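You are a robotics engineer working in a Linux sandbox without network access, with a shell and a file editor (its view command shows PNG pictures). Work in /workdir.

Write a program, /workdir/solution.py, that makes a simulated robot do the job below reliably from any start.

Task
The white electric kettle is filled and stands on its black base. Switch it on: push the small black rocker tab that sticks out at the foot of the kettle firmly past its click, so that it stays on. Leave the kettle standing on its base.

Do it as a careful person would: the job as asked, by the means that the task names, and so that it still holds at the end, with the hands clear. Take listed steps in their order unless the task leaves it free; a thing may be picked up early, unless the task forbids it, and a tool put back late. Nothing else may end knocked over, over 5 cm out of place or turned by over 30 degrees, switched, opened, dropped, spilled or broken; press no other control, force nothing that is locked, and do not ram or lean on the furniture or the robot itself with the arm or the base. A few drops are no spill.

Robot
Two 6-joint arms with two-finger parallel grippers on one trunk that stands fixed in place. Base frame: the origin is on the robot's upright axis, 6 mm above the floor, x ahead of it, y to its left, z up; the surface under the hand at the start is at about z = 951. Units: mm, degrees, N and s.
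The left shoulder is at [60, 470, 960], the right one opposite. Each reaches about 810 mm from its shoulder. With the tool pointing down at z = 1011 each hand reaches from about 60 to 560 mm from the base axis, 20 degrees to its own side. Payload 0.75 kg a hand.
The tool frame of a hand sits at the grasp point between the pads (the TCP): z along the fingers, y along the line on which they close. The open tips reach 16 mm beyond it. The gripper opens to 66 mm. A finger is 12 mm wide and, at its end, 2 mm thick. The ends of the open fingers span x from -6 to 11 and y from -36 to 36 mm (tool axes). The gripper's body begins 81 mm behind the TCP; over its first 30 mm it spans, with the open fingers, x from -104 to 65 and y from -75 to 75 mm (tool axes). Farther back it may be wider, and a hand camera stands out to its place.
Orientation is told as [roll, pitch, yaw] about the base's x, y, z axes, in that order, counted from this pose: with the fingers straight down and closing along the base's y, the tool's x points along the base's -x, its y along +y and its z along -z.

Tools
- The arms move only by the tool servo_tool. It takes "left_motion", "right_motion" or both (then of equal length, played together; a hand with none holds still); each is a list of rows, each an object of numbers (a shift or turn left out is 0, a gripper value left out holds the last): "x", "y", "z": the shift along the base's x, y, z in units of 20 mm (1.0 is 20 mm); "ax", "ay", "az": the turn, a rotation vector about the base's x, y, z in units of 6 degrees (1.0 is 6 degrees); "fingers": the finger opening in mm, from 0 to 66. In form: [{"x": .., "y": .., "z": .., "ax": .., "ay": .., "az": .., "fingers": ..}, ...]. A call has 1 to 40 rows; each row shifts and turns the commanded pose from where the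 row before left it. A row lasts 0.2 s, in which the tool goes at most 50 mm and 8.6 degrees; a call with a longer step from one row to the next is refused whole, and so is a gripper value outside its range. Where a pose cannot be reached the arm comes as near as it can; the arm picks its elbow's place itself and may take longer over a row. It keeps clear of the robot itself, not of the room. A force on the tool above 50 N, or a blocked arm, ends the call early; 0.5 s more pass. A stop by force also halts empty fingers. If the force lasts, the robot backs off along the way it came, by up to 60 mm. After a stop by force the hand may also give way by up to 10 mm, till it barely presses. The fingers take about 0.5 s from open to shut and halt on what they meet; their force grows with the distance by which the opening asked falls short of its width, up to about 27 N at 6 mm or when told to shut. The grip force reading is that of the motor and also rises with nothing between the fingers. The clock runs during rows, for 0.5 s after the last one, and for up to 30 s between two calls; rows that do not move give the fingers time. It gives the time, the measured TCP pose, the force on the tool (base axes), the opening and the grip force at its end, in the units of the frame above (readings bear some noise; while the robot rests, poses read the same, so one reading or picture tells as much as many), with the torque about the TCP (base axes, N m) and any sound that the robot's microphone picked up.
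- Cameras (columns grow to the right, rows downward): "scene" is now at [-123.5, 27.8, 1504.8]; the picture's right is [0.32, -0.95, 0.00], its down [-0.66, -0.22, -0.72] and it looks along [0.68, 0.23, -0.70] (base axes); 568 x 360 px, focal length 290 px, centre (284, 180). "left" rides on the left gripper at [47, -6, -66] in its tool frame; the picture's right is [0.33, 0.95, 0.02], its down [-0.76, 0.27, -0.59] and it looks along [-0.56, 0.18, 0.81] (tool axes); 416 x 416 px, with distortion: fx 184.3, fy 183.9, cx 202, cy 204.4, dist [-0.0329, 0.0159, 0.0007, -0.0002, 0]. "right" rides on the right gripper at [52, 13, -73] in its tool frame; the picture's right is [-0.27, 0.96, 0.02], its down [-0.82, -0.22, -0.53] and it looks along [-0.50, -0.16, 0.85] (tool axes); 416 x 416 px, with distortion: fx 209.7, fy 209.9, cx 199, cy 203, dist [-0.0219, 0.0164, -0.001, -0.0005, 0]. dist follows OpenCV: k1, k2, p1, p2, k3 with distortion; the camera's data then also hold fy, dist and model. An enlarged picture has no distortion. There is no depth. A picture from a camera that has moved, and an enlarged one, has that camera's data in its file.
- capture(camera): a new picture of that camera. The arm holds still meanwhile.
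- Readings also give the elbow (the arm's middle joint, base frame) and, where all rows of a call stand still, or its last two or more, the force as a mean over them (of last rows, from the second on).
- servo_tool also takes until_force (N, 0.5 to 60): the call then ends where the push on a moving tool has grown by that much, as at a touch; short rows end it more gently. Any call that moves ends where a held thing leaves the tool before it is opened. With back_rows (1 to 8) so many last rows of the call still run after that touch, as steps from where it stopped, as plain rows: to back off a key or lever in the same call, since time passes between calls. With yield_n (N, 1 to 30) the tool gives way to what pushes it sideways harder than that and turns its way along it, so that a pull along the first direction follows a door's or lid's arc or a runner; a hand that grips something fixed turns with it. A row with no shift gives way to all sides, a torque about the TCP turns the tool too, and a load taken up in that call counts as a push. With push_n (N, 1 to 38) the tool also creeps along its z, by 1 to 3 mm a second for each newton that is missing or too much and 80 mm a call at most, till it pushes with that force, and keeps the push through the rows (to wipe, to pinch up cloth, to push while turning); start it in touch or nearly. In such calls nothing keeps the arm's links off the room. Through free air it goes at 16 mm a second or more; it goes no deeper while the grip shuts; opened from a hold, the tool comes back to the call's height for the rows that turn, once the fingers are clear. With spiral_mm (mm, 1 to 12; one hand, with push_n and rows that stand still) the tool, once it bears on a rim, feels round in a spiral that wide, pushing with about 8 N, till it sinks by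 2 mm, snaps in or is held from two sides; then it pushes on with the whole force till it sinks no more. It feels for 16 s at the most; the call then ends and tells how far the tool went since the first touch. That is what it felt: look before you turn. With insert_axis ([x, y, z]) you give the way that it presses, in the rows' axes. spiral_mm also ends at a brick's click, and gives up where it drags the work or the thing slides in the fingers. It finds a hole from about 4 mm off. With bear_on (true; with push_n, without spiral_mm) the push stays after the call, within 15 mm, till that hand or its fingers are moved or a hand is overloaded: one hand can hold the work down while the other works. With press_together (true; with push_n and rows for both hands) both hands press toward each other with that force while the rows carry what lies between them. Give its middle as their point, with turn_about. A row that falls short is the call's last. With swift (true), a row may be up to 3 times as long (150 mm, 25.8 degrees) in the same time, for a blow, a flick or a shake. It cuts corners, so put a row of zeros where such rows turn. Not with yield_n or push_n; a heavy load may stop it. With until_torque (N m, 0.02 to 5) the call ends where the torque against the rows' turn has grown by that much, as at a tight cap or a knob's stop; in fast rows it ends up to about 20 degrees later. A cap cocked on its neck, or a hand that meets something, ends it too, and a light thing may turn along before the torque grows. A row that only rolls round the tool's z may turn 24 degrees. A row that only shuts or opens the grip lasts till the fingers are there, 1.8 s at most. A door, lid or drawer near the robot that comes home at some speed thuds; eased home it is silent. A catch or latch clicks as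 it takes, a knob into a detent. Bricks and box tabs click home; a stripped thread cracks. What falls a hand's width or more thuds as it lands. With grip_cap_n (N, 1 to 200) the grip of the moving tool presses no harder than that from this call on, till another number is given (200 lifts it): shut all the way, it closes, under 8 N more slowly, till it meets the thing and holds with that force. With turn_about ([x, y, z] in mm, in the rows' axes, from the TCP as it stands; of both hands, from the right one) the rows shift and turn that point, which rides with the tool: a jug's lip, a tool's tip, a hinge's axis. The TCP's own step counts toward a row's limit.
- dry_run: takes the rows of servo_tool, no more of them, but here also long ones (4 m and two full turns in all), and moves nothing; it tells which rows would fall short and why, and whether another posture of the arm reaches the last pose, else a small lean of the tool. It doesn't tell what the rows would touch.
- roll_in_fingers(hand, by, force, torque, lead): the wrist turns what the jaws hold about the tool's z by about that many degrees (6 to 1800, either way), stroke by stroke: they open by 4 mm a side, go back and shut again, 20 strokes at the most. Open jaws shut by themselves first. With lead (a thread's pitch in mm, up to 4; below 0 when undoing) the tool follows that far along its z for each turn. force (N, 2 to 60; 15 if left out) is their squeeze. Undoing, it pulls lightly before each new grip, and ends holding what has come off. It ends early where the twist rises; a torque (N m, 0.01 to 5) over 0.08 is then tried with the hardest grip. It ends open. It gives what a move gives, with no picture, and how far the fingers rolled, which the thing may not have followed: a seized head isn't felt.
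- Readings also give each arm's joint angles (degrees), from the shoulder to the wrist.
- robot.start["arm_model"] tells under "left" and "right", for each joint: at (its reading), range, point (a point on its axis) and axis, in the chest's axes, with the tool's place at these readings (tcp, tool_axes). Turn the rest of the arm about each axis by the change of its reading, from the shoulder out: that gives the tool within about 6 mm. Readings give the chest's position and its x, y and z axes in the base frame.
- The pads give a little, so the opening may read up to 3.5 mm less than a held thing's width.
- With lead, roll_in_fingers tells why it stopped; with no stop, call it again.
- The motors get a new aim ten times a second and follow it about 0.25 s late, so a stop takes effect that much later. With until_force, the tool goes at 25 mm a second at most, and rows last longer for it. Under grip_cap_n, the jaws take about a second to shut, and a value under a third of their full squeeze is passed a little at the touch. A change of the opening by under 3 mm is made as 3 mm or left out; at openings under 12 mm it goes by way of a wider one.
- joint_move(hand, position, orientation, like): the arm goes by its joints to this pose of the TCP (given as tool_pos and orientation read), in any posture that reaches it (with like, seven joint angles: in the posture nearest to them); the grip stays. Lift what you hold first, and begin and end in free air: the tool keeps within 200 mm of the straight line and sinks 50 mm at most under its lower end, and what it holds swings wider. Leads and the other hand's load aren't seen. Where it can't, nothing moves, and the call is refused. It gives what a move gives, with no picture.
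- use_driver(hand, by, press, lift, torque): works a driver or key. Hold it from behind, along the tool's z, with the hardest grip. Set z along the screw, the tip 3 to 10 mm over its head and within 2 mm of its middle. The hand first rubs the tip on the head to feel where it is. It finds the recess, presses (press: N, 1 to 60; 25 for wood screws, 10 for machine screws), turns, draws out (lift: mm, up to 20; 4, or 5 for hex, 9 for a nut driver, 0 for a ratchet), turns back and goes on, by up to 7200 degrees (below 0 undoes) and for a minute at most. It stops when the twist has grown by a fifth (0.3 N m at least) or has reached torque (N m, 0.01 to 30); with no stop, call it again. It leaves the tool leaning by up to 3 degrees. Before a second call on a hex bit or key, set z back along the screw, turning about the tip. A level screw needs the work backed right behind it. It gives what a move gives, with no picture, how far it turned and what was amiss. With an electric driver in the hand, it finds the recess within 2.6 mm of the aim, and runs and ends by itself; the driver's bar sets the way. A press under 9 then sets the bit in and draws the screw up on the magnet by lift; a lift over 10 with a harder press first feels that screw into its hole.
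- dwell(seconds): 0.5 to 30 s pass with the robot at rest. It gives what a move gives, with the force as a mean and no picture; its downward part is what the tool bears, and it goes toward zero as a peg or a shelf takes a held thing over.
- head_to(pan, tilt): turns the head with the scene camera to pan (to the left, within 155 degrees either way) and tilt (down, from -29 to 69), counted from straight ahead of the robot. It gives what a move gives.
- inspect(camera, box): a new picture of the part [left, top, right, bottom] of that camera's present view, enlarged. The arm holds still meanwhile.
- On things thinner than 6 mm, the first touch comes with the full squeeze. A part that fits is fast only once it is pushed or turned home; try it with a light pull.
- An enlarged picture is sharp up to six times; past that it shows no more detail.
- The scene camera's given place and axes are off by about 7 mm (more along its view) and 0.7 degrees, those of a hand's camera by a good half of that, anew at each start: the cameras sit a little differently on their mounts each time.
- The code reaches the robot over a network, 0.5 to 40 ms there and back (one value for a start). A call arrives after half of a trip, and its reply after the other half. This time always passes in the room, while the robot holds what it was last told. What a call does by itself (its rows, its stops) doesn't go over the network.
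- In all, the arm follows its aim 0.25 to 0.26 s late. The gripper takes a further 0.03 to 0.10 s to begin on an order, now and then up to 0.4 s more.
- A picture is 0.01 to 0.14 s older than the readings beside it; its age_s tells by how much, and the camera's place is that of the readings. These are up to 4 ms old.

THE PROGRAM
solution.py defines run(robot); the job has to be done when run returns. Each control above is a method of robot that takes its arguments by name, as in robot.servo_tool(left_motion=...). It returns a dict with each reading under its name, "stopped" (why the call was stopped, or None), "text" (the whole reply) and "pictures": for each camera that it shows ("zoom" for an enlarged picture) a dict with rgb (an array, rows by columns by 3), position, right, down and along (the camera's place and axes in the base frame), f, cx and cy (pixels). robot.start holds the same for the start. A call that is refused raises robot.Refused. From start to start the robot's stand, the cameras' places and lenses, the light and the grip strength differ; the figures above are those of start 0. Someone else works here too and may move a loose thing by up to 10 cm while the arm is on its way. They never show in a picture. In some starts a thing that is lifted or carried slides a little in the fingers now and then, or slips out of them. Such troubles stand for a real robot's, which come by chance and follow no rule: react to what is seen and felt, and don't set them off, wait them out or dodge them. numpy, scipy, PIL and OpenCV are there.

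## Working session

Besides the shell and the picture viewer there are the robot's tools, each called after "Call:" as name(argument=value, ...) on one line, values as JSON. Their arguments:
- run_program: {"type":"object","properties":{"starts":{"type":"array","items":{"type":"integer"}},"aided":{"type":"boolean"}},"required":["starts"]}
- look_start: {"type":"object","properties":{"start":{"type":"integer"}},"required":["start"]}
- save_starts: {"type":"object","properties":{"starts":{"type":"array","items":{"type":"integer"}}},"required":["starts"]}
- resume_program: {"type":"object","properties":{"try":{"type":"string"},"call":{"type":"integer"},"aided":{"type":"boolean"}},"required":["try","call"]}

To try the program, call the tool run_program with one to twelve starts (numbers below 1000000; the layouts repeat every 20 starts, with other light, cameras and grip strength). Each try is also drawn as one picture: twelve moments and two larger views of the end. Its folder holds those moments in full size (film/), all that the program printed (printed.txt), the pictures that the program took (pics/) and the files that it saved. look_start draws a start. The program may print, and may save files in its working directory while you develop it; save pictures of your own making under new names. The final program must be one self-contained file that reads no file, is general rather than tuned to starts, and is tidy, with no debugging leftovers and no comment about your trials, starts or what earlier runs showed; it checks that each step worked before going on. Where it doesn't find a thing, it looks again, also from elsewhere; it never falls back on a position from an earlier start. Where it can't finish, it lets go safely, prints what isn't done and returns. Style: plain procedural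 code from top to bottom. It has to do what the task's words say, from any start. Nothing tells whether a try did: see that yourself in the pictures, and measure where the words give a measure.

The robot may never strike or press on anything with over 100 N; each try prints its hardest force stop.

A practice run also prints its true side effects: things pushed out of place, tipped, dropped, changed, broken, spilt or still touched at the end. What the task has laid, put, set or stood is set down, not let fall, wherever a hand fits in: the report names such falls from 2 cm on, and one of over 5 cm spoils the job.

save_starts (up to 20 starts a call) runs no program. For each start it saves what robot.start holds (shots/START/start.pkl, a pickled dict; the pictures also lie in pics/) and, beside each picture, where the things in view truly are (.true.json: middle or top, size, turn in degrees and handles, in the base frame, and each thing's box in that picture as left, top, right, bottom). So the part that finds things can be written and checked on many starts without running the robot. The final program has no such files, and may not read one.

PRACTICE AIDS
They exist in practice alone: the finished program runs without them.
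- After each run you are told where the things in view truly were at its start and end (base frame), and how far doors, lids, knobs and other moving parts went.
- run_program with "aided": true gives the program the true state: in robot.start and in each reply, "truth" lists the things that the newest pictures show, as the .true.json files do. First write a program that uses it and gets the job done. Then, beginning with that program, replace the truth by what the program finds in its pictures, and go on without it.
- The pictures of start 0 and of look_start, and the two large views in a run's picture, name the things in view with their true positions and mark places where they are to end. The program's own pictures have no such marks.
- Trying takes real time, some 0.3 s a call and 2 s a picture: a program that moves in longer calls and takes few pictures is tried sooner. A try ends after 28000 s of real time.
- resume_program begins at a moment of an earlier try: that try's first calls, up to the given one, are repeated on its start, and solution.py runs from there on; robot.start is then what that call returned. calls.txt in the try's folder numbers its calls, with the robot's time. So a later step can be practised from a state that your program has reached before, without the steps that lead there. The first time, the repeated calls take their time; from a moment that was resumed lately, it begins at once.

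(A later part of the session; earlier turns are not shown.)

View /workdir/runs/024_start14/film.png

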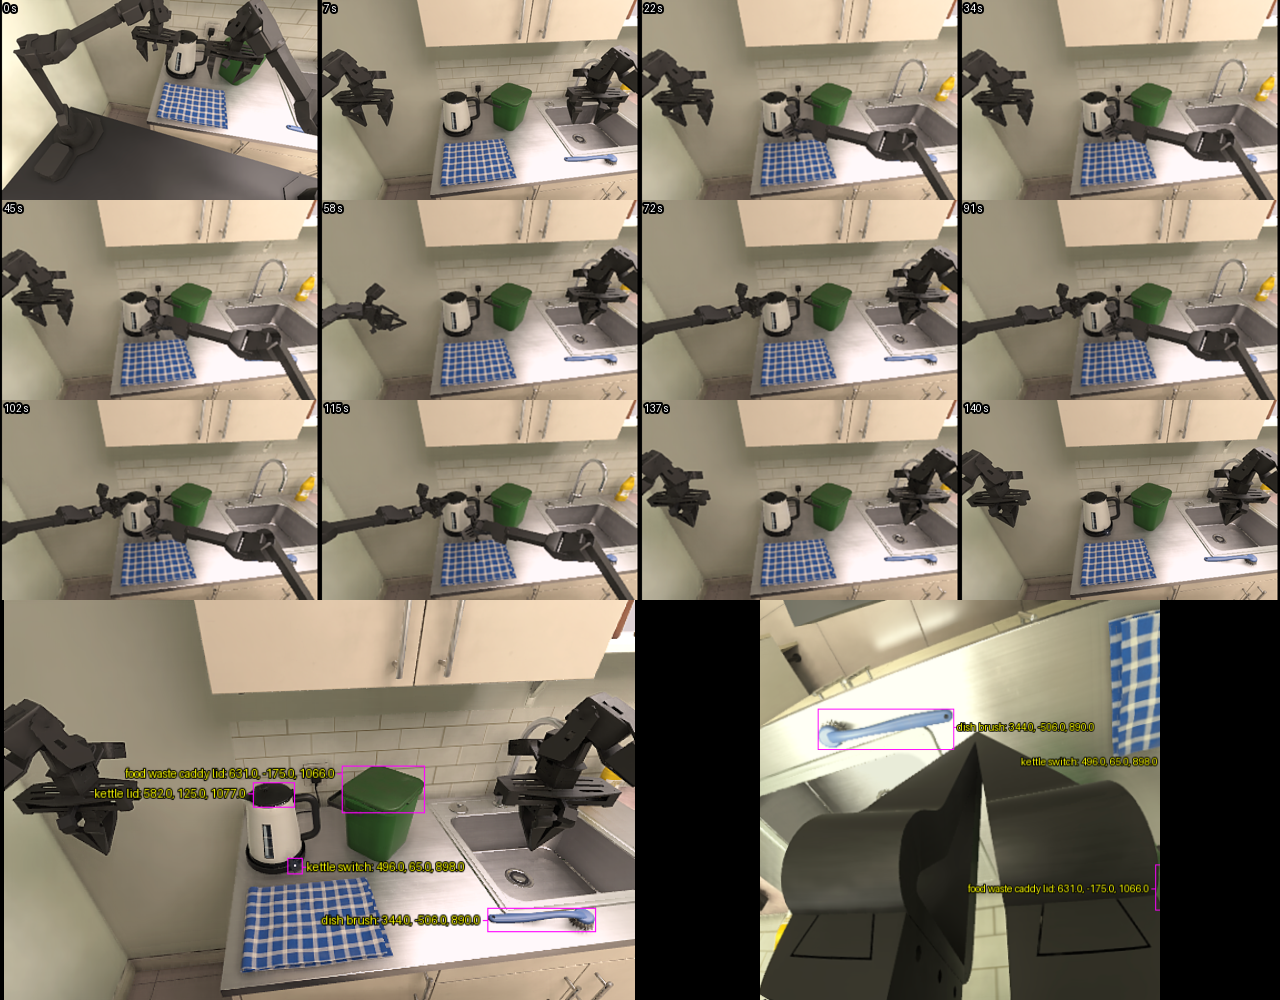

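Call:
run_program(starts=[2000,2003,2005,2007,2008,2011,2012,2014,2015,2016,2017,2019])

```text
start 2000: the program ran to its end; ended at 37 s after 29 calls; force stops 0; side effects: none; picture: runs/025_start2000/film.png
truly, at the start (base frame, mm): kettle switch middle [568.0, 34.0, 991.0], turned to 0.0 degrees (shut 0.0, open 14.0); dish brush middle [345.0, -560.0, 973.0], turned -77.0 degrees
truly, at the end (base frame, mm): kettle switch middle [569.0, 34.0, 981.0], turned to 14.0 degrees (shut 0.0, open 14.0); dish brush middle [345.0, -560.0, 973.0], turned -77.0 degrees; tea towel middle [407.0, -11.0, 953.0], its own corners [[299.0, -194.0, 952.0], [304.0, -192.0, 953.0], [302.0, -185.0, 955.0], [302.0, -180.0, 957.0]], 26% lying open; food waste caddy lid middle [700.0, -218.0, 1155.0], turned to -0.0 degrees (shut 0.0, open 108.0)
truly, parts that move: kettle switch turns from 0 (shut) to 14 (open) degrees: 0 at the start, 0 to 14 on the way, 14 at the end; kettle lid turns from 0 (shut) to 82 (open) degrees: -0 at the start, -0 to -0 on the way, -0 at the end; food waste caddy lid turns from 0 (shut) to 108 (open) degrees: -0 at the start, -0 to -0 on the way, -0 at the end; food waste caddy handle turns from -94 (shut) to 94 (open) degrees: -94 at the start, -94 to -94 on the way, -94 at the end; wall cupboard light button slides from 0 (shut) to 2 (open) mm: -0 at the start, -0 to -0 on the way, -0 at the end
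The kettle is on: its lamp is lit and it stands on its base.

start 2003: the program ran to its end; ended at 44 s after 33 calls; force stops 0; side effects: none; picture: runs/025_start2003/film.png
truly, at the start (base frame, mm): kettle switch middle [577.0, -5.0, 927.0], turned to 0.0 degrees (shut 0.0, open 14.0); tea towel middle [426.0, -40.0, 892.0], its own corners [[319.0, -205.0, 890.0], [323.0, -203.0, 892.0], [322.0, -197.0, 893.0], [322.0, -192.0, 896.0]], 26% lying open; kettle lid middle [670.0, 48.0, 1099.0], turned to -0.0 degrees (shut 0.0, open 82.0); kettle middle [670.0, 21.0, 1001.0], turned -89.0 degrees
truly, at the end (base frame, mm): kettle switch middle [578.0, -4.0, 917.0], turned to 14.0 degrees (shut 0.0, open 14.0); dish brush middle [363.0, -531.0, 909.0], turned -100.0 degrees; tea towel middle [426.0, -40.0, 892.0], its own corners [[319.0, -205.0, 890.0], [323.0, -203.0, 892.0], [322.0, -197.0, 893.0], [322.0, -192.0, 896.0]], 26% lying open
truly, parts that move: kettle switch turns from 0 (shut) to 14 (open) degrees: 0 at the start, 0 to 14 on the way, 14 at the end; kettle lid turns from 0 (shut) to 82 (open) degrees: -0 at the start, -0 to -0 on the way, -0 at the end; food waste caddy lid turns from 0 (shut) to 108 (open) degrees: -0 at the start, -0 to -0 on the way, -0 at the end; food waste caddy handle turns from -94 (shut) to 94 (open) degrees: -94 at the start, -94 to -94 on the way, -94 at the end; wall cupboard light button slides from 0 (shut) to 2 (open) mm: -0 at the start, -0 to -0 on the way, -0 at the end
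The kettle is on: its lamp is lit and it stands on its base.

start 2005: the program ran to its end; ended at 138 s after 100 calls; force stops 1, the hardest at 50 N; side effects: none; picture: runs/025_start2005/film.png
truly, at the start (base frame, mm): kettle switch middle [549.0, -96.0, 904.0], turned to 0.0 degrees (shut 0.0, open 14.0); tea towel middle [400.0, -109.0, 871.0], its own corners [[275.0, -254.0, 869.0], [279.0, -253.0, 871.0], [279.0, -246.0, 872.0], [280.0, -242.0, 874.0]], 26% lying open; food waste caddy lid middle [645.0, -335.0, 1066.0], turned to -0.0 degrees (shut 0.0, open 108.0); kettle lid middle [646.0, -57.0, 1071.0], turned to -0.0 degrees (shut 0.0, open 82.0); food waste caddy middle [646.0, -335.0, 963.0], turned -90.0 degrees; kettle middle [642.0, -83.0, 976.0], turned -97.0 degrees
truly, at the end (base frame, mm): kettle switch middle [550.0, -95.0, 895.0], turned to 14.0 degrees (shut 0.0, open 14.0); food waste caddy lid middle [645.0, -335.0, 1066.0], turned to -0.0 degrees (shut 0.0, open 108.0); tea towel middle [400.0, -109.0, 871.0], its own corners [[275.0, -254.0, 869.0], [279.0, -253.0, 871.0], [279.0, -246.0, 872.0], [280.0, -242.0, 874.0]], 26% lying open; dish brush middle [286.0, -596.0, 888.0], turned -112.0 degrees; food waste caddy middle [646.0, -335.0, 963.0], turned -90.0 degrees
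truly, parts that move: kettle switch turns from 0 (shut) to 14 (open) degrees: 0 at the start, 0 to 14 on the way, 14 at the end; food waste caddy lid turns from 0 (shut) to 108 (open) degrees: -0 at the start, -0 to -0 on the way, -0 at the end; kettle lid turns from 0 (shut) to 82 (open) degrees: -0 at the start, -0 to -0 on the way, -0 at the end; food waste caddy handle turns from -94 (shut) to 94 (open) degrees: -94 at the start, -94 to -94 on the way, -94 at the end; wall cupboard light button slides from 0 (shut) to 2 (open) mm: -0 at the start, -0 to -0 on the way, -0 at the end
Looking again, since the tab did not click.
The kettle is on: its lamp is lit and it stands on its base.

start 2007: the program ran to its end; ended at 41 s after 31 calls; force stops 0; side effects: none; picture: runs/025_start2007/film.png
truly, at the start (base frame, mm): kettle switch middle [574.0, 36.0, 1015.0], turned to 0.0 degrees (shut 0.0, open 14.0); dish brush middle [420.0, -552.0, 995.0], turned -115.0 degrees
truly, at the end (base frame, mm): kettle switch middle [575.0, 36.0, 1005.0], turned to 14.0 degrees (shut 0.0, open 14.0); dish brush middle [420.0, -552.0, 995.0], turned -115.0 degrees; tea towel middle [413.0, -12.0, 977.0], its own corners [[306.0, -199.0, 975.0], [311.0, -197.0, 977.0], [310.0, -190.0, 979.0], [309.0, -185.0, 981.0]], 26% lying open
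truly, parts that move: kettle switch turns from 0 (shut) to 14 (open) degrees: 0 at the start, 0 to 14 on the way, 14 at the end; kettle lid turns from 0 (shut) to 82 (open) degrees: -0 at the start, -0 to -0 on the way, -0 at the end; food waste caddy lid turns from 0 (shut) to 108 (open) degrees: -0 at the start, -0 to -0 on the way, -0 at the end; food waste caddy handle turns from -94 (shut) to 94 (open) degrees: -94 at the start, -94 to -94 on the way, -94 at the end
The kettle is on: its lamp is lit and it stands on its base.

start 2008: the program ran to its end; ended at 42 s after 31 calls; force stops 0; side effects: none; picture: runs/025_start2008/film.png
truly, at the start (base frame, mm): kettle switch middle [583.0, -11.0, 929.0], turned to 0.0 degrees (shut 0.0, open 14.0); tea towel middle [436.0, -55.0, 895.0], its own corners [[339.0, -227.0, 893.0], [343.0, -225.0, 895.0], [341.0, -218.0, 896.0], [341.0, -214.0, 898.0]], 26% lying open; kettle lid middle [673.0, 47.0, 1101.0], turned to -0.0 degrees (shut 0.0, open 82.0); kettle middle [675.0, 20.0, 1003.0], turned -85.0 degrees
truly, at the end (base frame, mm): kettle switch middle [584.0, -10.0, 920.0], turned to 14.0 degrees (shut 0.0, open 14.0); tea towel middle [436.0, -55.0, 895.0], its own corners [[339.0, -227.0, 893.0], [343.0, -225.0, 895.0], [341.0, -218.0, 896.0], [341.0, -214.0, 898.0]], 26% lying open; dish brush middle [406.0, -610.0, 910.0], turned -95.0 degrees
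truly, parts that move: kettle switch turns from 0 (shut) to 14 (open) degrees: 0 at the start, 0 to 14 on the way, 14 at the end; kettle lid turns from 0 (shut) to 82 (open) degrees: -0 at the start, -0 to -0 on the way, -0 at the end; food waste caddy lid turns from 0 (shut) to 108 (open) degrees: -0 at the start, -0 to -0 on the way, -0 at the end; food waste caddy handle turns from -94 (shut) to 94 (open) degrees: -94 at the start, -94 to -94 on the way, -94 at the end; wall cupboard light button slides from 0 (shut) to 2 (open) mm: -0 at the start, -0 to -0 on the way, -0 at the end
The kettle is on: its lamp is lit and it stands on its base.

start 2011: the program ran to its end; ended at 37 s after 29 calls; force stops 0; side effects: none; picture: runs/025_start2011/film.png
truly, at the start (base frame, mm): kettle switch middle [571.0, -54.0, 1002.0], turned to 0.0 degrees (shut 0.0, open 14.0); dish brush middle [326.0, -623.0, 983.0], turned -116.0 degrees; food waste caddy lid middle [710.0, -372.0, 1176.0], turned to -0.0 degrees (shut 0.0, open 108.0); food waste caddy middle [711.0, -372.0, 1065.0], turned -128.0 degrees; tea towel middle [405.0, -82.0, 964.0], its own corners [[277.0, -255.0, 962.0], [282.0, -254.0, 964.0], [281.0, -247.0, 965.0], [281.0, -241.0, 968.0]], 26% lying open
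truly, at the end (base frame, mm): kettle switch middle [572.0, -53.0, 992.0], turned to 14.0 degrees (shut 0.0, open 14.0); tea towel middle [405.0, -82.0, 964.0], its own corners [[277.0, -255.0, 962.0], [282.0, -254.0, 964.0], [281.0, -247.0, 965.0], [281.0, -241.0, 968.0]], 26% lying open; dish brush middle [326.0, -623.0, 983.0], turned -116.0 degrees; food waste caddy lid middle [710.0, -372.0, 1176.0], turned to -0.0 degrees (shut 0.0, open 108.0)
truly, parts that move: kettle switch turns from 0 (shut) to 14 (open) degrees: 0 at the start, 0 to 14 on the way, 14 at the end; food waste caddy lid turns from 0 (shut) to 108 (open) degrees: -0 at the start, -0 to -0 on the way, -0 at the end; kettle lid turns from 0 (shut) to 82 (open) degrees: -0 at the start, -0 to -0 on the way, -0 at the end; wall cupboard light button slides from 0 (shut) to 2 (open) mm: -0 at the start, -0 to -0 on the way, -0 at the end; food waste caddy handle turns from -94 (shut) to 94 (open) degrees: -94 at the start, -94 to -94 on the way, -94 at the end
The kettle is on: its lamp is lit and it stands on its base.

start 2012: the program ran to its end; ended at 41 s after 31 calls; force stops 0; side effects: none; picture: runs/025_start2012/film.png
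truly, at the start (base frame, mm): kettle switch middle [547.0, -27.0, 891.0], turned to 0.0 degrees (shut 0.0, open 14.0); tea towel middle [399.0, -47.0, 858.0], its own corners [[281.0, -196.0, 856.0], [285.0, -195.0, 857.0], [285.0, -188.0, 859.0], [285.0, -184.0, 861.0]], 26% lying open; kettle lid middle [642.0, 15.0, 1057.0], turned to -0.0 degrees (shut 0.0, open 82.0); kettle middle [640.0, -11.0, 962.0], turned -94.0 degrees
truly, at the end (base frame, mm): kettle switch middle [548.0, -27.0, 882.0], turned to 14.0 degrees (shut 0.0, open 14.0); dish brush middle [307.0, -514.0, 872.0], turned -117.0 degrees; tea towel middle [399.0, -47.0, 858.0], its own corners [[281.0, -196.0, 856.0], [285.0, -195.0, 857.0], [285.0, -188.0, 859.0], [285.0, -184.0, 861.0]], 26% lying open; food waste caddy lid middle [687.0, -320.0, 1030.0], turned to -0.0 degrees (shut 0.0, open 108.0)
truly, parts that move: kettle switch turns from 0 (shut) to 14 (open) degrees: 0 at the start, 0 to 14 on the way, 14 at the end; kettle lid turns from 0 (shut) to 82 (open) degrees: -0 at the start, -0 to -0 on the way, -0 at the end; food waste caddy lid turns from 0 (shut) to 108 (open) degrees: -0 at the start, -0 to -0 on the way, -0 at the end; food waste caddy handle turns from -94 (shut) to 94 (open) degrees: -94 at the start, -94 to -94 on the way, -94 at the end; wall cupboard light button slides from 0 (shut) to 2 (open) mm: -0 at the start, -0 to -0 on the way, -0 at the end
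The kettle is on: its lamp is lit and it stands on its base.

start 2014: the program ran to its end; ended at 40 s after 31 calls; force stops 0; side effects: none; picture: runs/025_start2014/film.png
truly, at the start (base frame, mm): kettle switch middle [495.0, 65.0, 907.0], turned to 0.0 degrees (shut 0.0, open 14.0); tea towel middle [351.0, 17.0, 874.0], its own corners [[261.0, -154.0, 872.0], [266.0, -152.0, 874.0], [264.0, -146.0, 875.0], [263.0, -141.0, 877.0]], 26% lying open; kettle lid middle [581.0, 125.0, 1077.0], turned to -0.0 degrees (shut 0.0, open 82.0); kettle middle [584.0, 99.0, 980.0], turned -83.0 degrees; food waste caddy lid middle [631.0, -175.0, 1066.0], turned to -0.0 degrees (shut 0.0, open 108.0); kettle base middle [580.0, 129.0, 882.0], turned -83.0 degrees; food waste caddy middle [631.0, -174.0, 965.0], turned -40.0 degrees; food waste caddy handle middle [686.0, -109.0, 1024.0], turned to -94.0 degrees (shut -94.0, open 94.0)
truly, at the end (base frame, mm): kettle switch middle [496.0, 66.0, 898.0], turned to 14.0 degrees (shut 0.0, open 14.0); dish brush middle [345.0, -506.0, 890.0], turned -93.0 degrees; kettle lid middle [581.0, 125.0, 1077.0], turned to -0.0 degrees (shut 0.0, open 82.0); food waste caddy lid middle [631.0, -175.0, 1066.0], turned to -0.0 degrees (shut 0.0, open 108.0)
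truly, parts that move: kettle switch turns from 0 (shut) to 14 (open) degrees: 0 at the start, 0 to 14 on the way, 14 at the end; kettle lid turns from 0 (shut) to 82 (open) degrees: -0 at the start, -0 to -0 on the way, -0 at the end; food waste caddy lid turns from 0 (shut) to 108 (open) degrees: -0 at the start, -0 to -0 on the way, -0 at the end; food waste caddy handle turns from -94 (shut) to 94 (open) degrees: -94 at the start, -94 to -94 on the way, -94 at the end; wall cupboard light button slides from 0 (shut) to 2 (open) mm: -0 at the start, -0 to -0 on the way, -0 at the end
The kettle is on: its lamp is lit and it stands on its base.

start 2015: the program ran to its end; ended at 43 s after 34 calls; force stops 0; side effects: none; picture: runs/025_start2015/film.png
truly, at the start (base frame, mm): kettle switch middle [597.0, -44.0, 1010.0], turned to 0.0 degrees (shut 0.0, open 14.0); dish brush middle [283.0, -580.0, 989.0], turned -100.0 degrees; food waste caddy lid middle [698.0, -313.0, 1171.0], turned to -0.0 degrees (shut 0.0, open 108.0); food waste caddy middle [699.0, -314.0, 1066.0], turned -145.0 degrees
truly, at the end (base frame, mm): kettle switch middle [598.0, -43.0, 1000.0], turned to 14.0 degrees (shut 0.0, open 14.0); dish brush middle [283.0, -580.0, 989.0], turned -100.0 degrees; tea towel middle [428.0, -60.0, 972.0], its own corners [[286.0, -225.0, 970.0], [291.0, -223.0, 972.0], [291.0, -216.0, 974.0], [291.0, -211.0, 976.0]], 26% lying open; food waste caddy lid middle [698.0, -313.0, 1171.0], turned to -0.0 degrees (shut 0.0, open 108.0)
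truly, parts that move: kettle switch turns from 0 (shut) to 14 (open) degrees: 0 at the start, 0 to 14 on the way, 14 at the end; food waste caddy lid turns from 0 (shut) to 108 (open) degrees: -0 at the start, -0 to -0 on the way, -0 at the end; kettle lid turns from 0 (shut) to 82 (open) degrees: -0 at the start, -0 to -0 on the way, -0 at the end; food waste caddy handle turns from -94 (shut) to 94 (open) degrees: -94 at the start, -94 to -94 on the way, -94 at the end
The kettle is on: its lamp is lit and it stands on its base.

start 2016: the program ran to its end; ended at 131 s after 95 calls; force stops 0; side effects: none; picture: runs/025_start2016/film.png
truly, at the start (base frame, mm): kettle switch middle [515.0, -6.0, 990.0], turned to 0.0 degrees (shut 0.0, open 14.0); dish brush middle [310.0, -580.0, 971.0], turned -81.0 degrees; food waste caddy lid middle [696.0, -281.0, 1171.0], turned to -0.0 degrees (shut 0.0, open 108.0)
truly, at the end (base frame, mm): kettle switch middle [517.0, -6.0, 980.0], turned to 14.0 degrees (shut 0.0, open 14.0); dish brush middle [310.0, -580.0, 971.0], turned -81.0 degrees; tea towel middle [356.0, -51.0, 953.0], its own corners [[250.0, -233.0, 951.0], [254.0, -231.0, 953.0], [253.0, -224.0, 954.0], [253.0, -219.0, 957.0]], 26% lying open; food waste caddy lid middle [696.0, -281.0, 1171.0], turned to -0.0 degrees (shut 0.0, open 108.0); kettle lid middle [613.0, 55.0, 1174.0], turned to -0.0 degrees (shut 0.0, open 82.0)
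truly, parts that move: kettle switch turns from 0 (shut) to 14 (open) degrees: 0 at the start, 0 to 14 on the way, 14 at the end; food waste caddy lid turns from 0 (shut) to 108 (open) degrees: -0 at the start, -0 to -0 on the way, -0 at the end; kettle lid turns from 0 (shut) to 82 (open) degrees: -0 at the start, -0 to -0 on the way, -0 at the end; wall cupboard light button slides from 0 (shut) to 2 (open) mm: -0 at the start, -0 to -0 on the way, -0 at the end; food waste caddy handle turns from -94 (shut) to 94 (open) degrees: -94 at the start, -94 to -94 on the way, -94 at the end
Looking again, since the tab did not click.
The kettle is on: its lamp is lit and it stands on its base.

start 2017: the program ran to its end; ended at 132 s after 94 calls; force stops 0; side effects: none; picture: runs/025_start2017/film.png
truly, at the start (base frame, mm): kettle switch middle [578.0, 46.0, 1019.0], turned to 0.0 degrees (shut 0.0, open 14.0); dish brush middle [308.0, -533.0, 1001.0], turned -84.0 degrees
truly, at the end (base frame, mm): kettle switch middle [579.0, 47.0, 1009.0], turned to 14.0 degrees (shut 0.0, open 14.0); dish brush middle [308.0, -533.0, 1001.0], turned -84.0 degrees; tea towel middle [412.0, 14.0, 981.0], its own corners [[287.0, -163.0, 979.0], [292.0, -162.0, 981.0], [291.0, -154.0, 982.0], [291.0, -149.0, 985.0]], 26% lying open
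truly, parts that move: kettle switch turns from 0 (shut) to 14 (open) degrees: 0 at the start, 0 to 14 on the way, 14 at the end; kettle lid turns from 0 (shut) to 82 (open) degrees: -0 at the start, -0 to -0 on the way, -0 at the end; food waste caddy lid turns from 0 (shut) to 108 (open) degrees: -0 at the start, -0 to -0 on the way, -0 at the end; food waste caddy handle turns from -94 (shut) to 94 (open) degrees: -94 at the start, -94 to -94 on the way, -94 at the end; wall cupboard light button slides from 0 (shut) to 2 (open) mm: -0 at the start, -0 to -0 on the way, -0 at the end
Looking again, since the tab did not click.
The kettle is on: its lamp is lit and it stands on its base.

start 2019: the program ran to its end; ended at 40 s after 31 calls; force stops 0; side effects: none; picture: runs/025_start2019/film.png
truly, at the start (base frame, mm): kettle switch middle [589.0, -25.0, 975.0], turned to 0.0 degrees (shut 0.0, open 14.0); tea towel middle [428.0, -53.0, 939.0], its own corners [[305.0, -222.0, 937.0], [310.0, -220.0, 939.0], [309.0, -213.0, 940.0], [309.0, -208.0, 942.0]], 26% lying open
truly, at the end (base frame, mm): kettle switch middle [590.0, -24.0, 965.0], turned to 14.0 degrees (shut 0.0, open 14.0); tea towel middle [428.0, -53.0, 939.0], its own corners [[305.0, -222.0, 937.0], [310.0, -220.0, 939.0], [309.0, -213.0, 940.0], [309.0, -208.0, 942.0]], 26% lying open; dish brush middle [312.0, -630.0, 956.0], turned -84.0 degrees
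truly, parts that move: kettle switch turns from 0 (shut) to 14 (open) degrees: 0 at the start, 0 to 14 on the way, 14 at the end; kettle lid turns from 0 (shut) to 82 (open) degrees: -0 at the start, -0 to -0 on the way, -0 at the end; food waste caddy lid turns from 0 (shut) to 108 (open) degrees: -0 at the start, -0 to -0 on the way, -0 at the end; wall cupboard light button slides from 0 (shut) to 2 (open) mm: -0 at the start, -0 to -0 on the way, -0 at the end; food waste caddy handle turns from -94 (shut) to 94 (open) degrees: -94 at the start, -94 to -94 on the way, -94 at the end
The kettle is on: its lamp is lit and it stands on its base.
```

```bash
cd /workdir && ls runs/025_start2005 && cut -c1-260 runs/025_start2005/calls.txt | tail -62; md5sum solution.py
```

```text
calls.txt
film
film.png
pics
printed.txt
solution.py
39 49.7 s capture
40 50.9 s inspect
41 51.2 s capture
42 55.1 s servo_tool
43 55.1 s capture
44 57.9 s servo_tool
45 57.9 s capture
46 59.5 s servo_tool
47 62.1 s servo_tool
48 64.3 s servo_tool
49 65.6 s servo_tool
50 67.0 s servo_tool
51 68.3 s servo_tool
52 69.7 s servo_tool
53 71.0 s servo_tool
54 72.3 s servo_tool
55 73.7 s servo_tool
56 76.1 s servo_tool
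57 76.1 s capture
58 79.1 s servo_tool
59 79.2 s capture
60 82.8 s servo_tool
61 82.8 s capture
62 84.8 s servo_tool
63 84.9 s capture
64 86.5 s servo_tool
65 88.4 s servo_tool
66 88.5 s capture
67 90.1 s servo_tool
68 91.2 s servo_tool
69 92.4 s servo_tool
70 93.5 s servo_tool
71 94.7 s servo_tool
72 95.8 s servo_tool
73 97.0 s servo_tool
74 98.1 s servo_tool
75 99.2 s servo_tool
76 100.4 s servo_tool
77 101.5 s servo_tool
78 102.7 s servo_tool
79 103.8 s servo_tool
80 105.0 s servo_tool
81 106.1 s servo_tool
82 107.2 s servo_tool
83 108.4 s servo_tool
84 109.5 s servo_tool
85 110.7 s servo_tool
86 111.8 s servo_tool
87 113.0 s servo_tool
88 114.1 s servo_tool
89 115.4 s servo_tool
90 117.2 s servo_tool
91 119.1 s servo_tool
92 121.7 s servo_tool
93 124.8 s servo_tool
94 126.9 s servo_tool
95 129.5 s servo_tool
96 134.4 s servo_tool
97 135.5 s head_to
98 136.5 s dwell
99 136.5 s capture
100 137.8 s inspect
f7acd0e3487d436776ae9e46092bdfed  solution.py
```

View /workdir/runs/025_start2005/film.png

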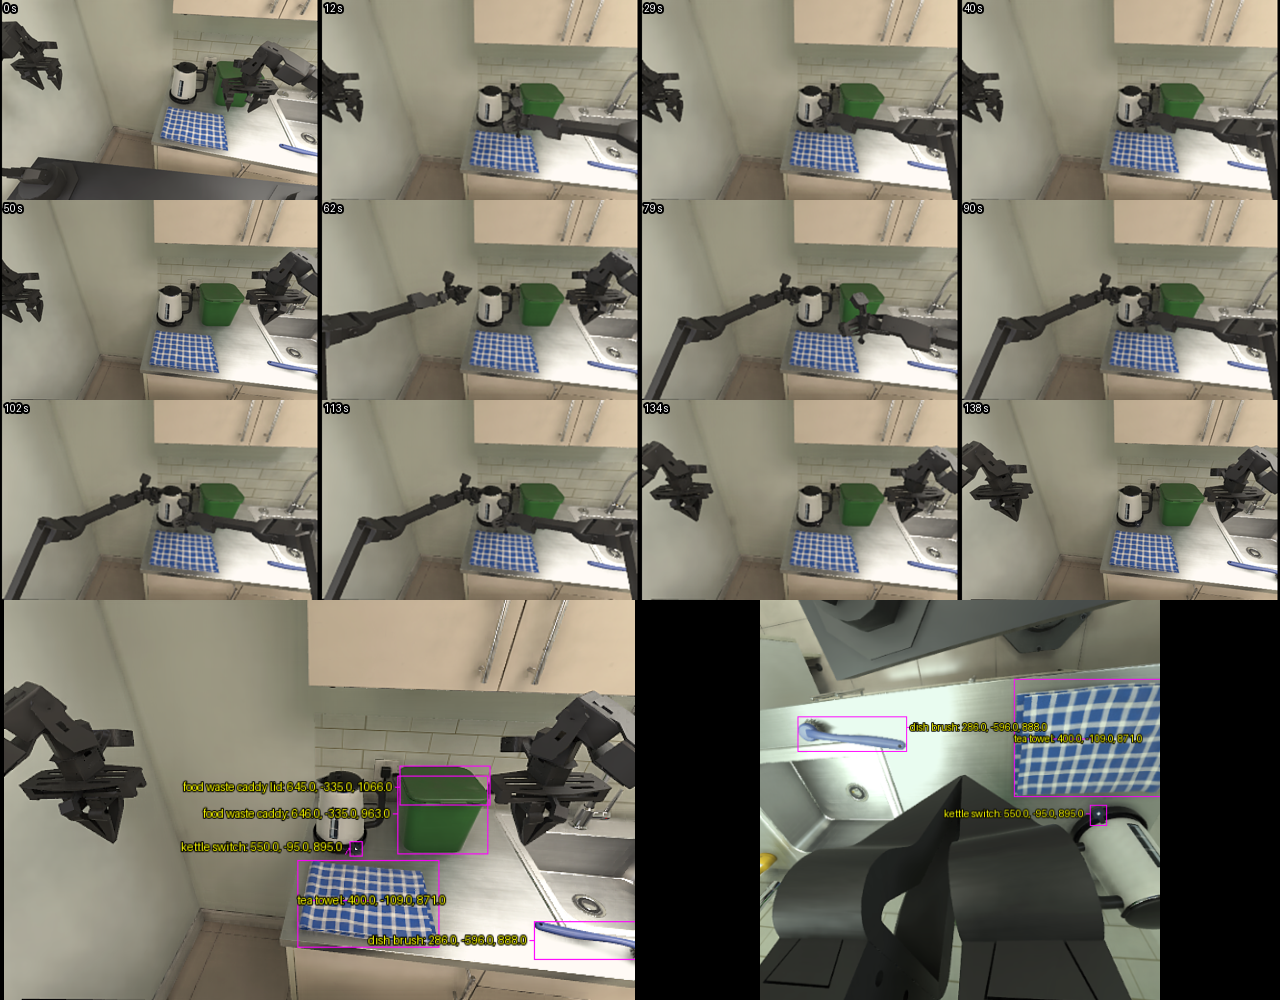

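```bash
cd /workdir && printf 'def run(robot):\n    print(robot.start["stopped"])\n    print(robot.start["text"])\n' > solution.py && cat solution.py
```

```text
def run(robot):
    print(robot.start["stopped"])
    print(robot.start["text"])
```

Call:
resume_program(try="runs/025_start2005", call=89)

```text
start 2005: the program ran to its end; ended at 115 s after 0 calls; force stops 1, the hardest at 50 N; side effects: kettle lid is still touched; picture: runs/026_start2005/film.png
truly, at the start (base frame, mm): kettle switch middle [549.0, -96.0, 904.0], turned to 0.0 degrees (shut 0.0, open 14.0); tea towel middle [400.0, -109.0, 871.0], its own corners [[275.0, -254.0, 869.0], [279.0, -253.0, 871.0], [279.0, -246.0, 872.0], [280.0, -242.0, 874.0]], 26% lying open; food waste caddy lid middle [645.0, -335.0, 1066.0], turned to -0.0 degrees (shut 0.0, open 108.0); kettle lid middle [646.0, -57.0, 1071.0], turned to -0.0 degrees (shut 0.0, open 82.0); food waste caddy middle [646.0, -335.0, 963.0], turned -90.0 degrees; kettle middle [642.0, -83.0, 976.0], turned -97.0 degrees
truly, at the end (base frame, mm): kettle switch middle [550.0, -95.0, 895.0], turned to 14.0 degrees (shut 0.0, open 14.0); kettle lid middle [646.0, -57.0, 1071.0], turned to -0.0 degrees (shut 0.0, open 82.0); kettle middle [642.0, -84.0, 976.0], turned -97.0 degrees; kettle base middle [645.0, -54.0, 879.0], turned -97.0 degrees; tea towel middle [400.0, -109.0, 871.0], its own corners [[275.0, -254.0, 869.0], [279.0, -253.0, 871.0], [279.0, -246.0, 872.0], [280.0, -242.0, 874.0]], 26% lying open; food waste caddy middle [646.0, -335.0, 963.0], turned -90.0 degrees; kettle base cord middle [799.0, -153.0, 889.0]; food waste caddy lid middle [645.0, -335.0, 1066.0], turned to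 -0.0 degrees (shut 0.0, open 108.0); kettle base plug middle [835.0, -217.0, 1001.0], turned -97.0 degrees; food waste caddy handle middle [738.0, -335.0, 1023.0], turned to -94.0 degrees (shut -94.0, open 94.0)
truly, parts that move: kettle switch turns from 0 (shut) to 14 (open) degrees: 0 at the start, 0 to 14 on the way, 14 at the end; food waste caddy lid turns from 0 (shut) to 108 (open) degrees: -0 at the start, -0 to -0 on the way, -0 at the end; kettle lid turns from 0 (shut) to 82 (open) degrees: -0 at the start, -0 to -0 on the way, -0 at the end; food waste caddy handle turns from -94 (shut) to 94 (open) degrees: -94 at the start, -94 to -94 on the way, -94 at the end
None
t: 115.4
left_tool_pos: [609.3, -22.3, 1082.8]
left_orientation: [7.8, -83.3, -61.9]
left_contact_force: [-5.2, 3.0, 0.0]
left_moment: [-0.06, -0.03, -0.15]
left_gripper_width: 0.0
left_gripper_force: 18.4
left_joint angles: [37.4, 42.7, 0.0, 53.8, 88.5, 16.5, -91.4]
left_elbow: [256.0, 320.0, 1140.1]
right_tool_pos: [546.7, -99.6, 916.5]
right_orientation: [2.0, -46.6, 21.2]
right_contact_force: [3.8, 3.2, 3.9]
right_moment: [-0.28, 0.24, -0.26]
right_gripper_width: 0.0
right_gripper_force: 0.1
right_joint angles: [41.3, 30.5, 0.0, 86.1, -35.5, 21.9, 47.5]
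right_elbow: [213.1, -335.8, 1188.1]
right joints allow a turn about the tool's z of: [130.0, -220.0]
chest position: [-0.0, -0.0, 959.9]
chest axes: [[1.0, 0.0, 0.0001], [0.0, 1.0, 0.0], [-0.0001, 0.0, 1.0]]
head pan, tilt: [-0.1, 34.0]
stops so far: 1, the hardest at 50 N
```

Call:
resume_program(try="runs/025_start2005", call=88)

```text
start 2005: the program ran to its end; ended at 114 s after 0 calls; force stops 1, the hardest at 50 N; side effects: kettle lid is still touched; kettle switch is still touched; picture: runs/027_start2005/film.png
truly, at the start (base frame, mm): kettle switch middle [549.0, -96.0, 904.0], turned to 0.0 degrees (shut 0.0, open 14.0); tea towel middle [400.0, -109.0, 871.0], its own corners [[275.0, -254.0, 869.0], [279.0, -253.0, 871.0], [279.0, -246.0, 872.0], [280.0, -242.0, 874.0]], 26% lying open; food waste caddy lid middle [645.0, -335.0, 1066.0], turned to -0.0 degrees (shut 0.0, open 108.0); kettle lid middle [646.0, -57.0, 1071.0], turned to -0.0 degrees (shut 0.0, open 82.0); food waste caddy middle [646.0, -335.0, 963.0], turned -90.0 degrees; kettle middle [642.0, -83.0, 976.0], turned -97.0 degrees
truly, at the end (base frame, mm): kettle switch middle [550.0, -95.0, 895.0], turned to 14.0 degrees (shut 0.0, open 14.0); kettle lid middle [646.0, -57.0, 1071.0], turned to -0.0 degrees (shut 0.0, open 82.0); kettle middle [642.0, -84.0, 976.0], turned -97.0 degrees; kettle base middle [645.0, -54.0, 879.0], turned -97.0 degrees; tea towel middle [400.0, -109.0, 871.0], its own corners [[275.0, -254.0, 869.0], [279.0, -253.0, 871.0], [279.0, -246.0, 872.0], [280.0, -242.0, 874.0]], 26% lying open; food waste caddy middle [646.0, -335.0, 963.0], turned -90.0 degrees; kettle base cord middle [799.0, -153.0, 889.0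]; food waste caddy lid middle [645.0, -335.0, 1066.0], turned to -0.0 degrees (shut 0.0, open 108.0); kettle base plug middle [835.0, -217.0, 1001.0], turned -97.0 degrees; food waste caddy handle middle [738.0, -335.0, 1023.0], turned to -94.0 degrees (shut -94.0, open 94.0)
truly, parts that move: kettle switch turns from 0 (shut) to 14 (open) degrees: 0 at the start, 0 to 14 on the way, 14 at the end; food waste caddy lid turns from 0 (shut) to 108 (open) degrees: -0 at the start, -0 to -0 on the way, -0 at the end; kettle lid turns from 0 (shut) to 82 (open) degrees: -0 at the start, -0 to -0 on the way, -0 at the end; food waste caddy handle turns from -94 (shut) to 94 (open) degrees: -94 at the start, -94 to -94 on the way, -94 at the end
stopped in row 3 (right hand): the force on the tool passed its limit at 50 N (the readings are from after the stop); the commanded pose is now the measured one
t: 114.1
left_tool_pos: [609.3, -22.3, 1082.8]
left_orientation: [7.5, -83.3, -61.7]
left_contact_force: [-5.3, 3.0, 0.1]
left_moment: [-0.06, -0.03, -0.15]
left_gripper_width: 0.0
left_gripper_force: 18.4
left_joint angles: [37.4, 42.7, 0.0, 53.8, 88.5, 16.5, -91.4]
left_elbow: [256.0, 320.0, 1140.1]
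right_tool_pos: [545.8, -100.2, 915.3]
right_orientation: [1.6, -46.1, 21.7]
right_contact_force: [-4.5, -4.6, 0.2]
right_moment: [-0.13, 0.02, -0.05]
right_gripper_width: 0.9
right_gripper_force: 2.6
right_joint angles: [41.3, 30.5, 0.0, 86.1, -34.6, 22.3, 46.3]
right_elbow: [213.1, -335.8, 1188.1]
right joints allow a turn about the tool's z of: [130.0, -220.0]
chest position: [-0.0, -0.0, 959.9]
chest axes: [[1.0, 0.0, 0.0002], [0.0, 1.0, 0.0], [-0.0002, 0.0, 1.0]]
head pan, tilt: [-0.1, 34.0]
heard: click
stops so far: 1, the hardest at 50 N
stopped in row 3 (right hand): the force on the tool passed its limit at 50 N (the readings are from after the stop); the commanded pose is now the measured one
```

```bash
cd /workdir && cp dev/main.py solution.py && md5sum solution.py runs/025_start2005/solution.py && python -c "import solution; print(solution.run)" && wc -l solution.py
```

```text
f7acd0e3487d436776ae9e46092bdfed  solution.py
f7acd0e3487d436776ae9e46092bdfed  runs/025_start2005/solution.py
<function run at 0x7fafdc6942c0>
744 solution.py
```

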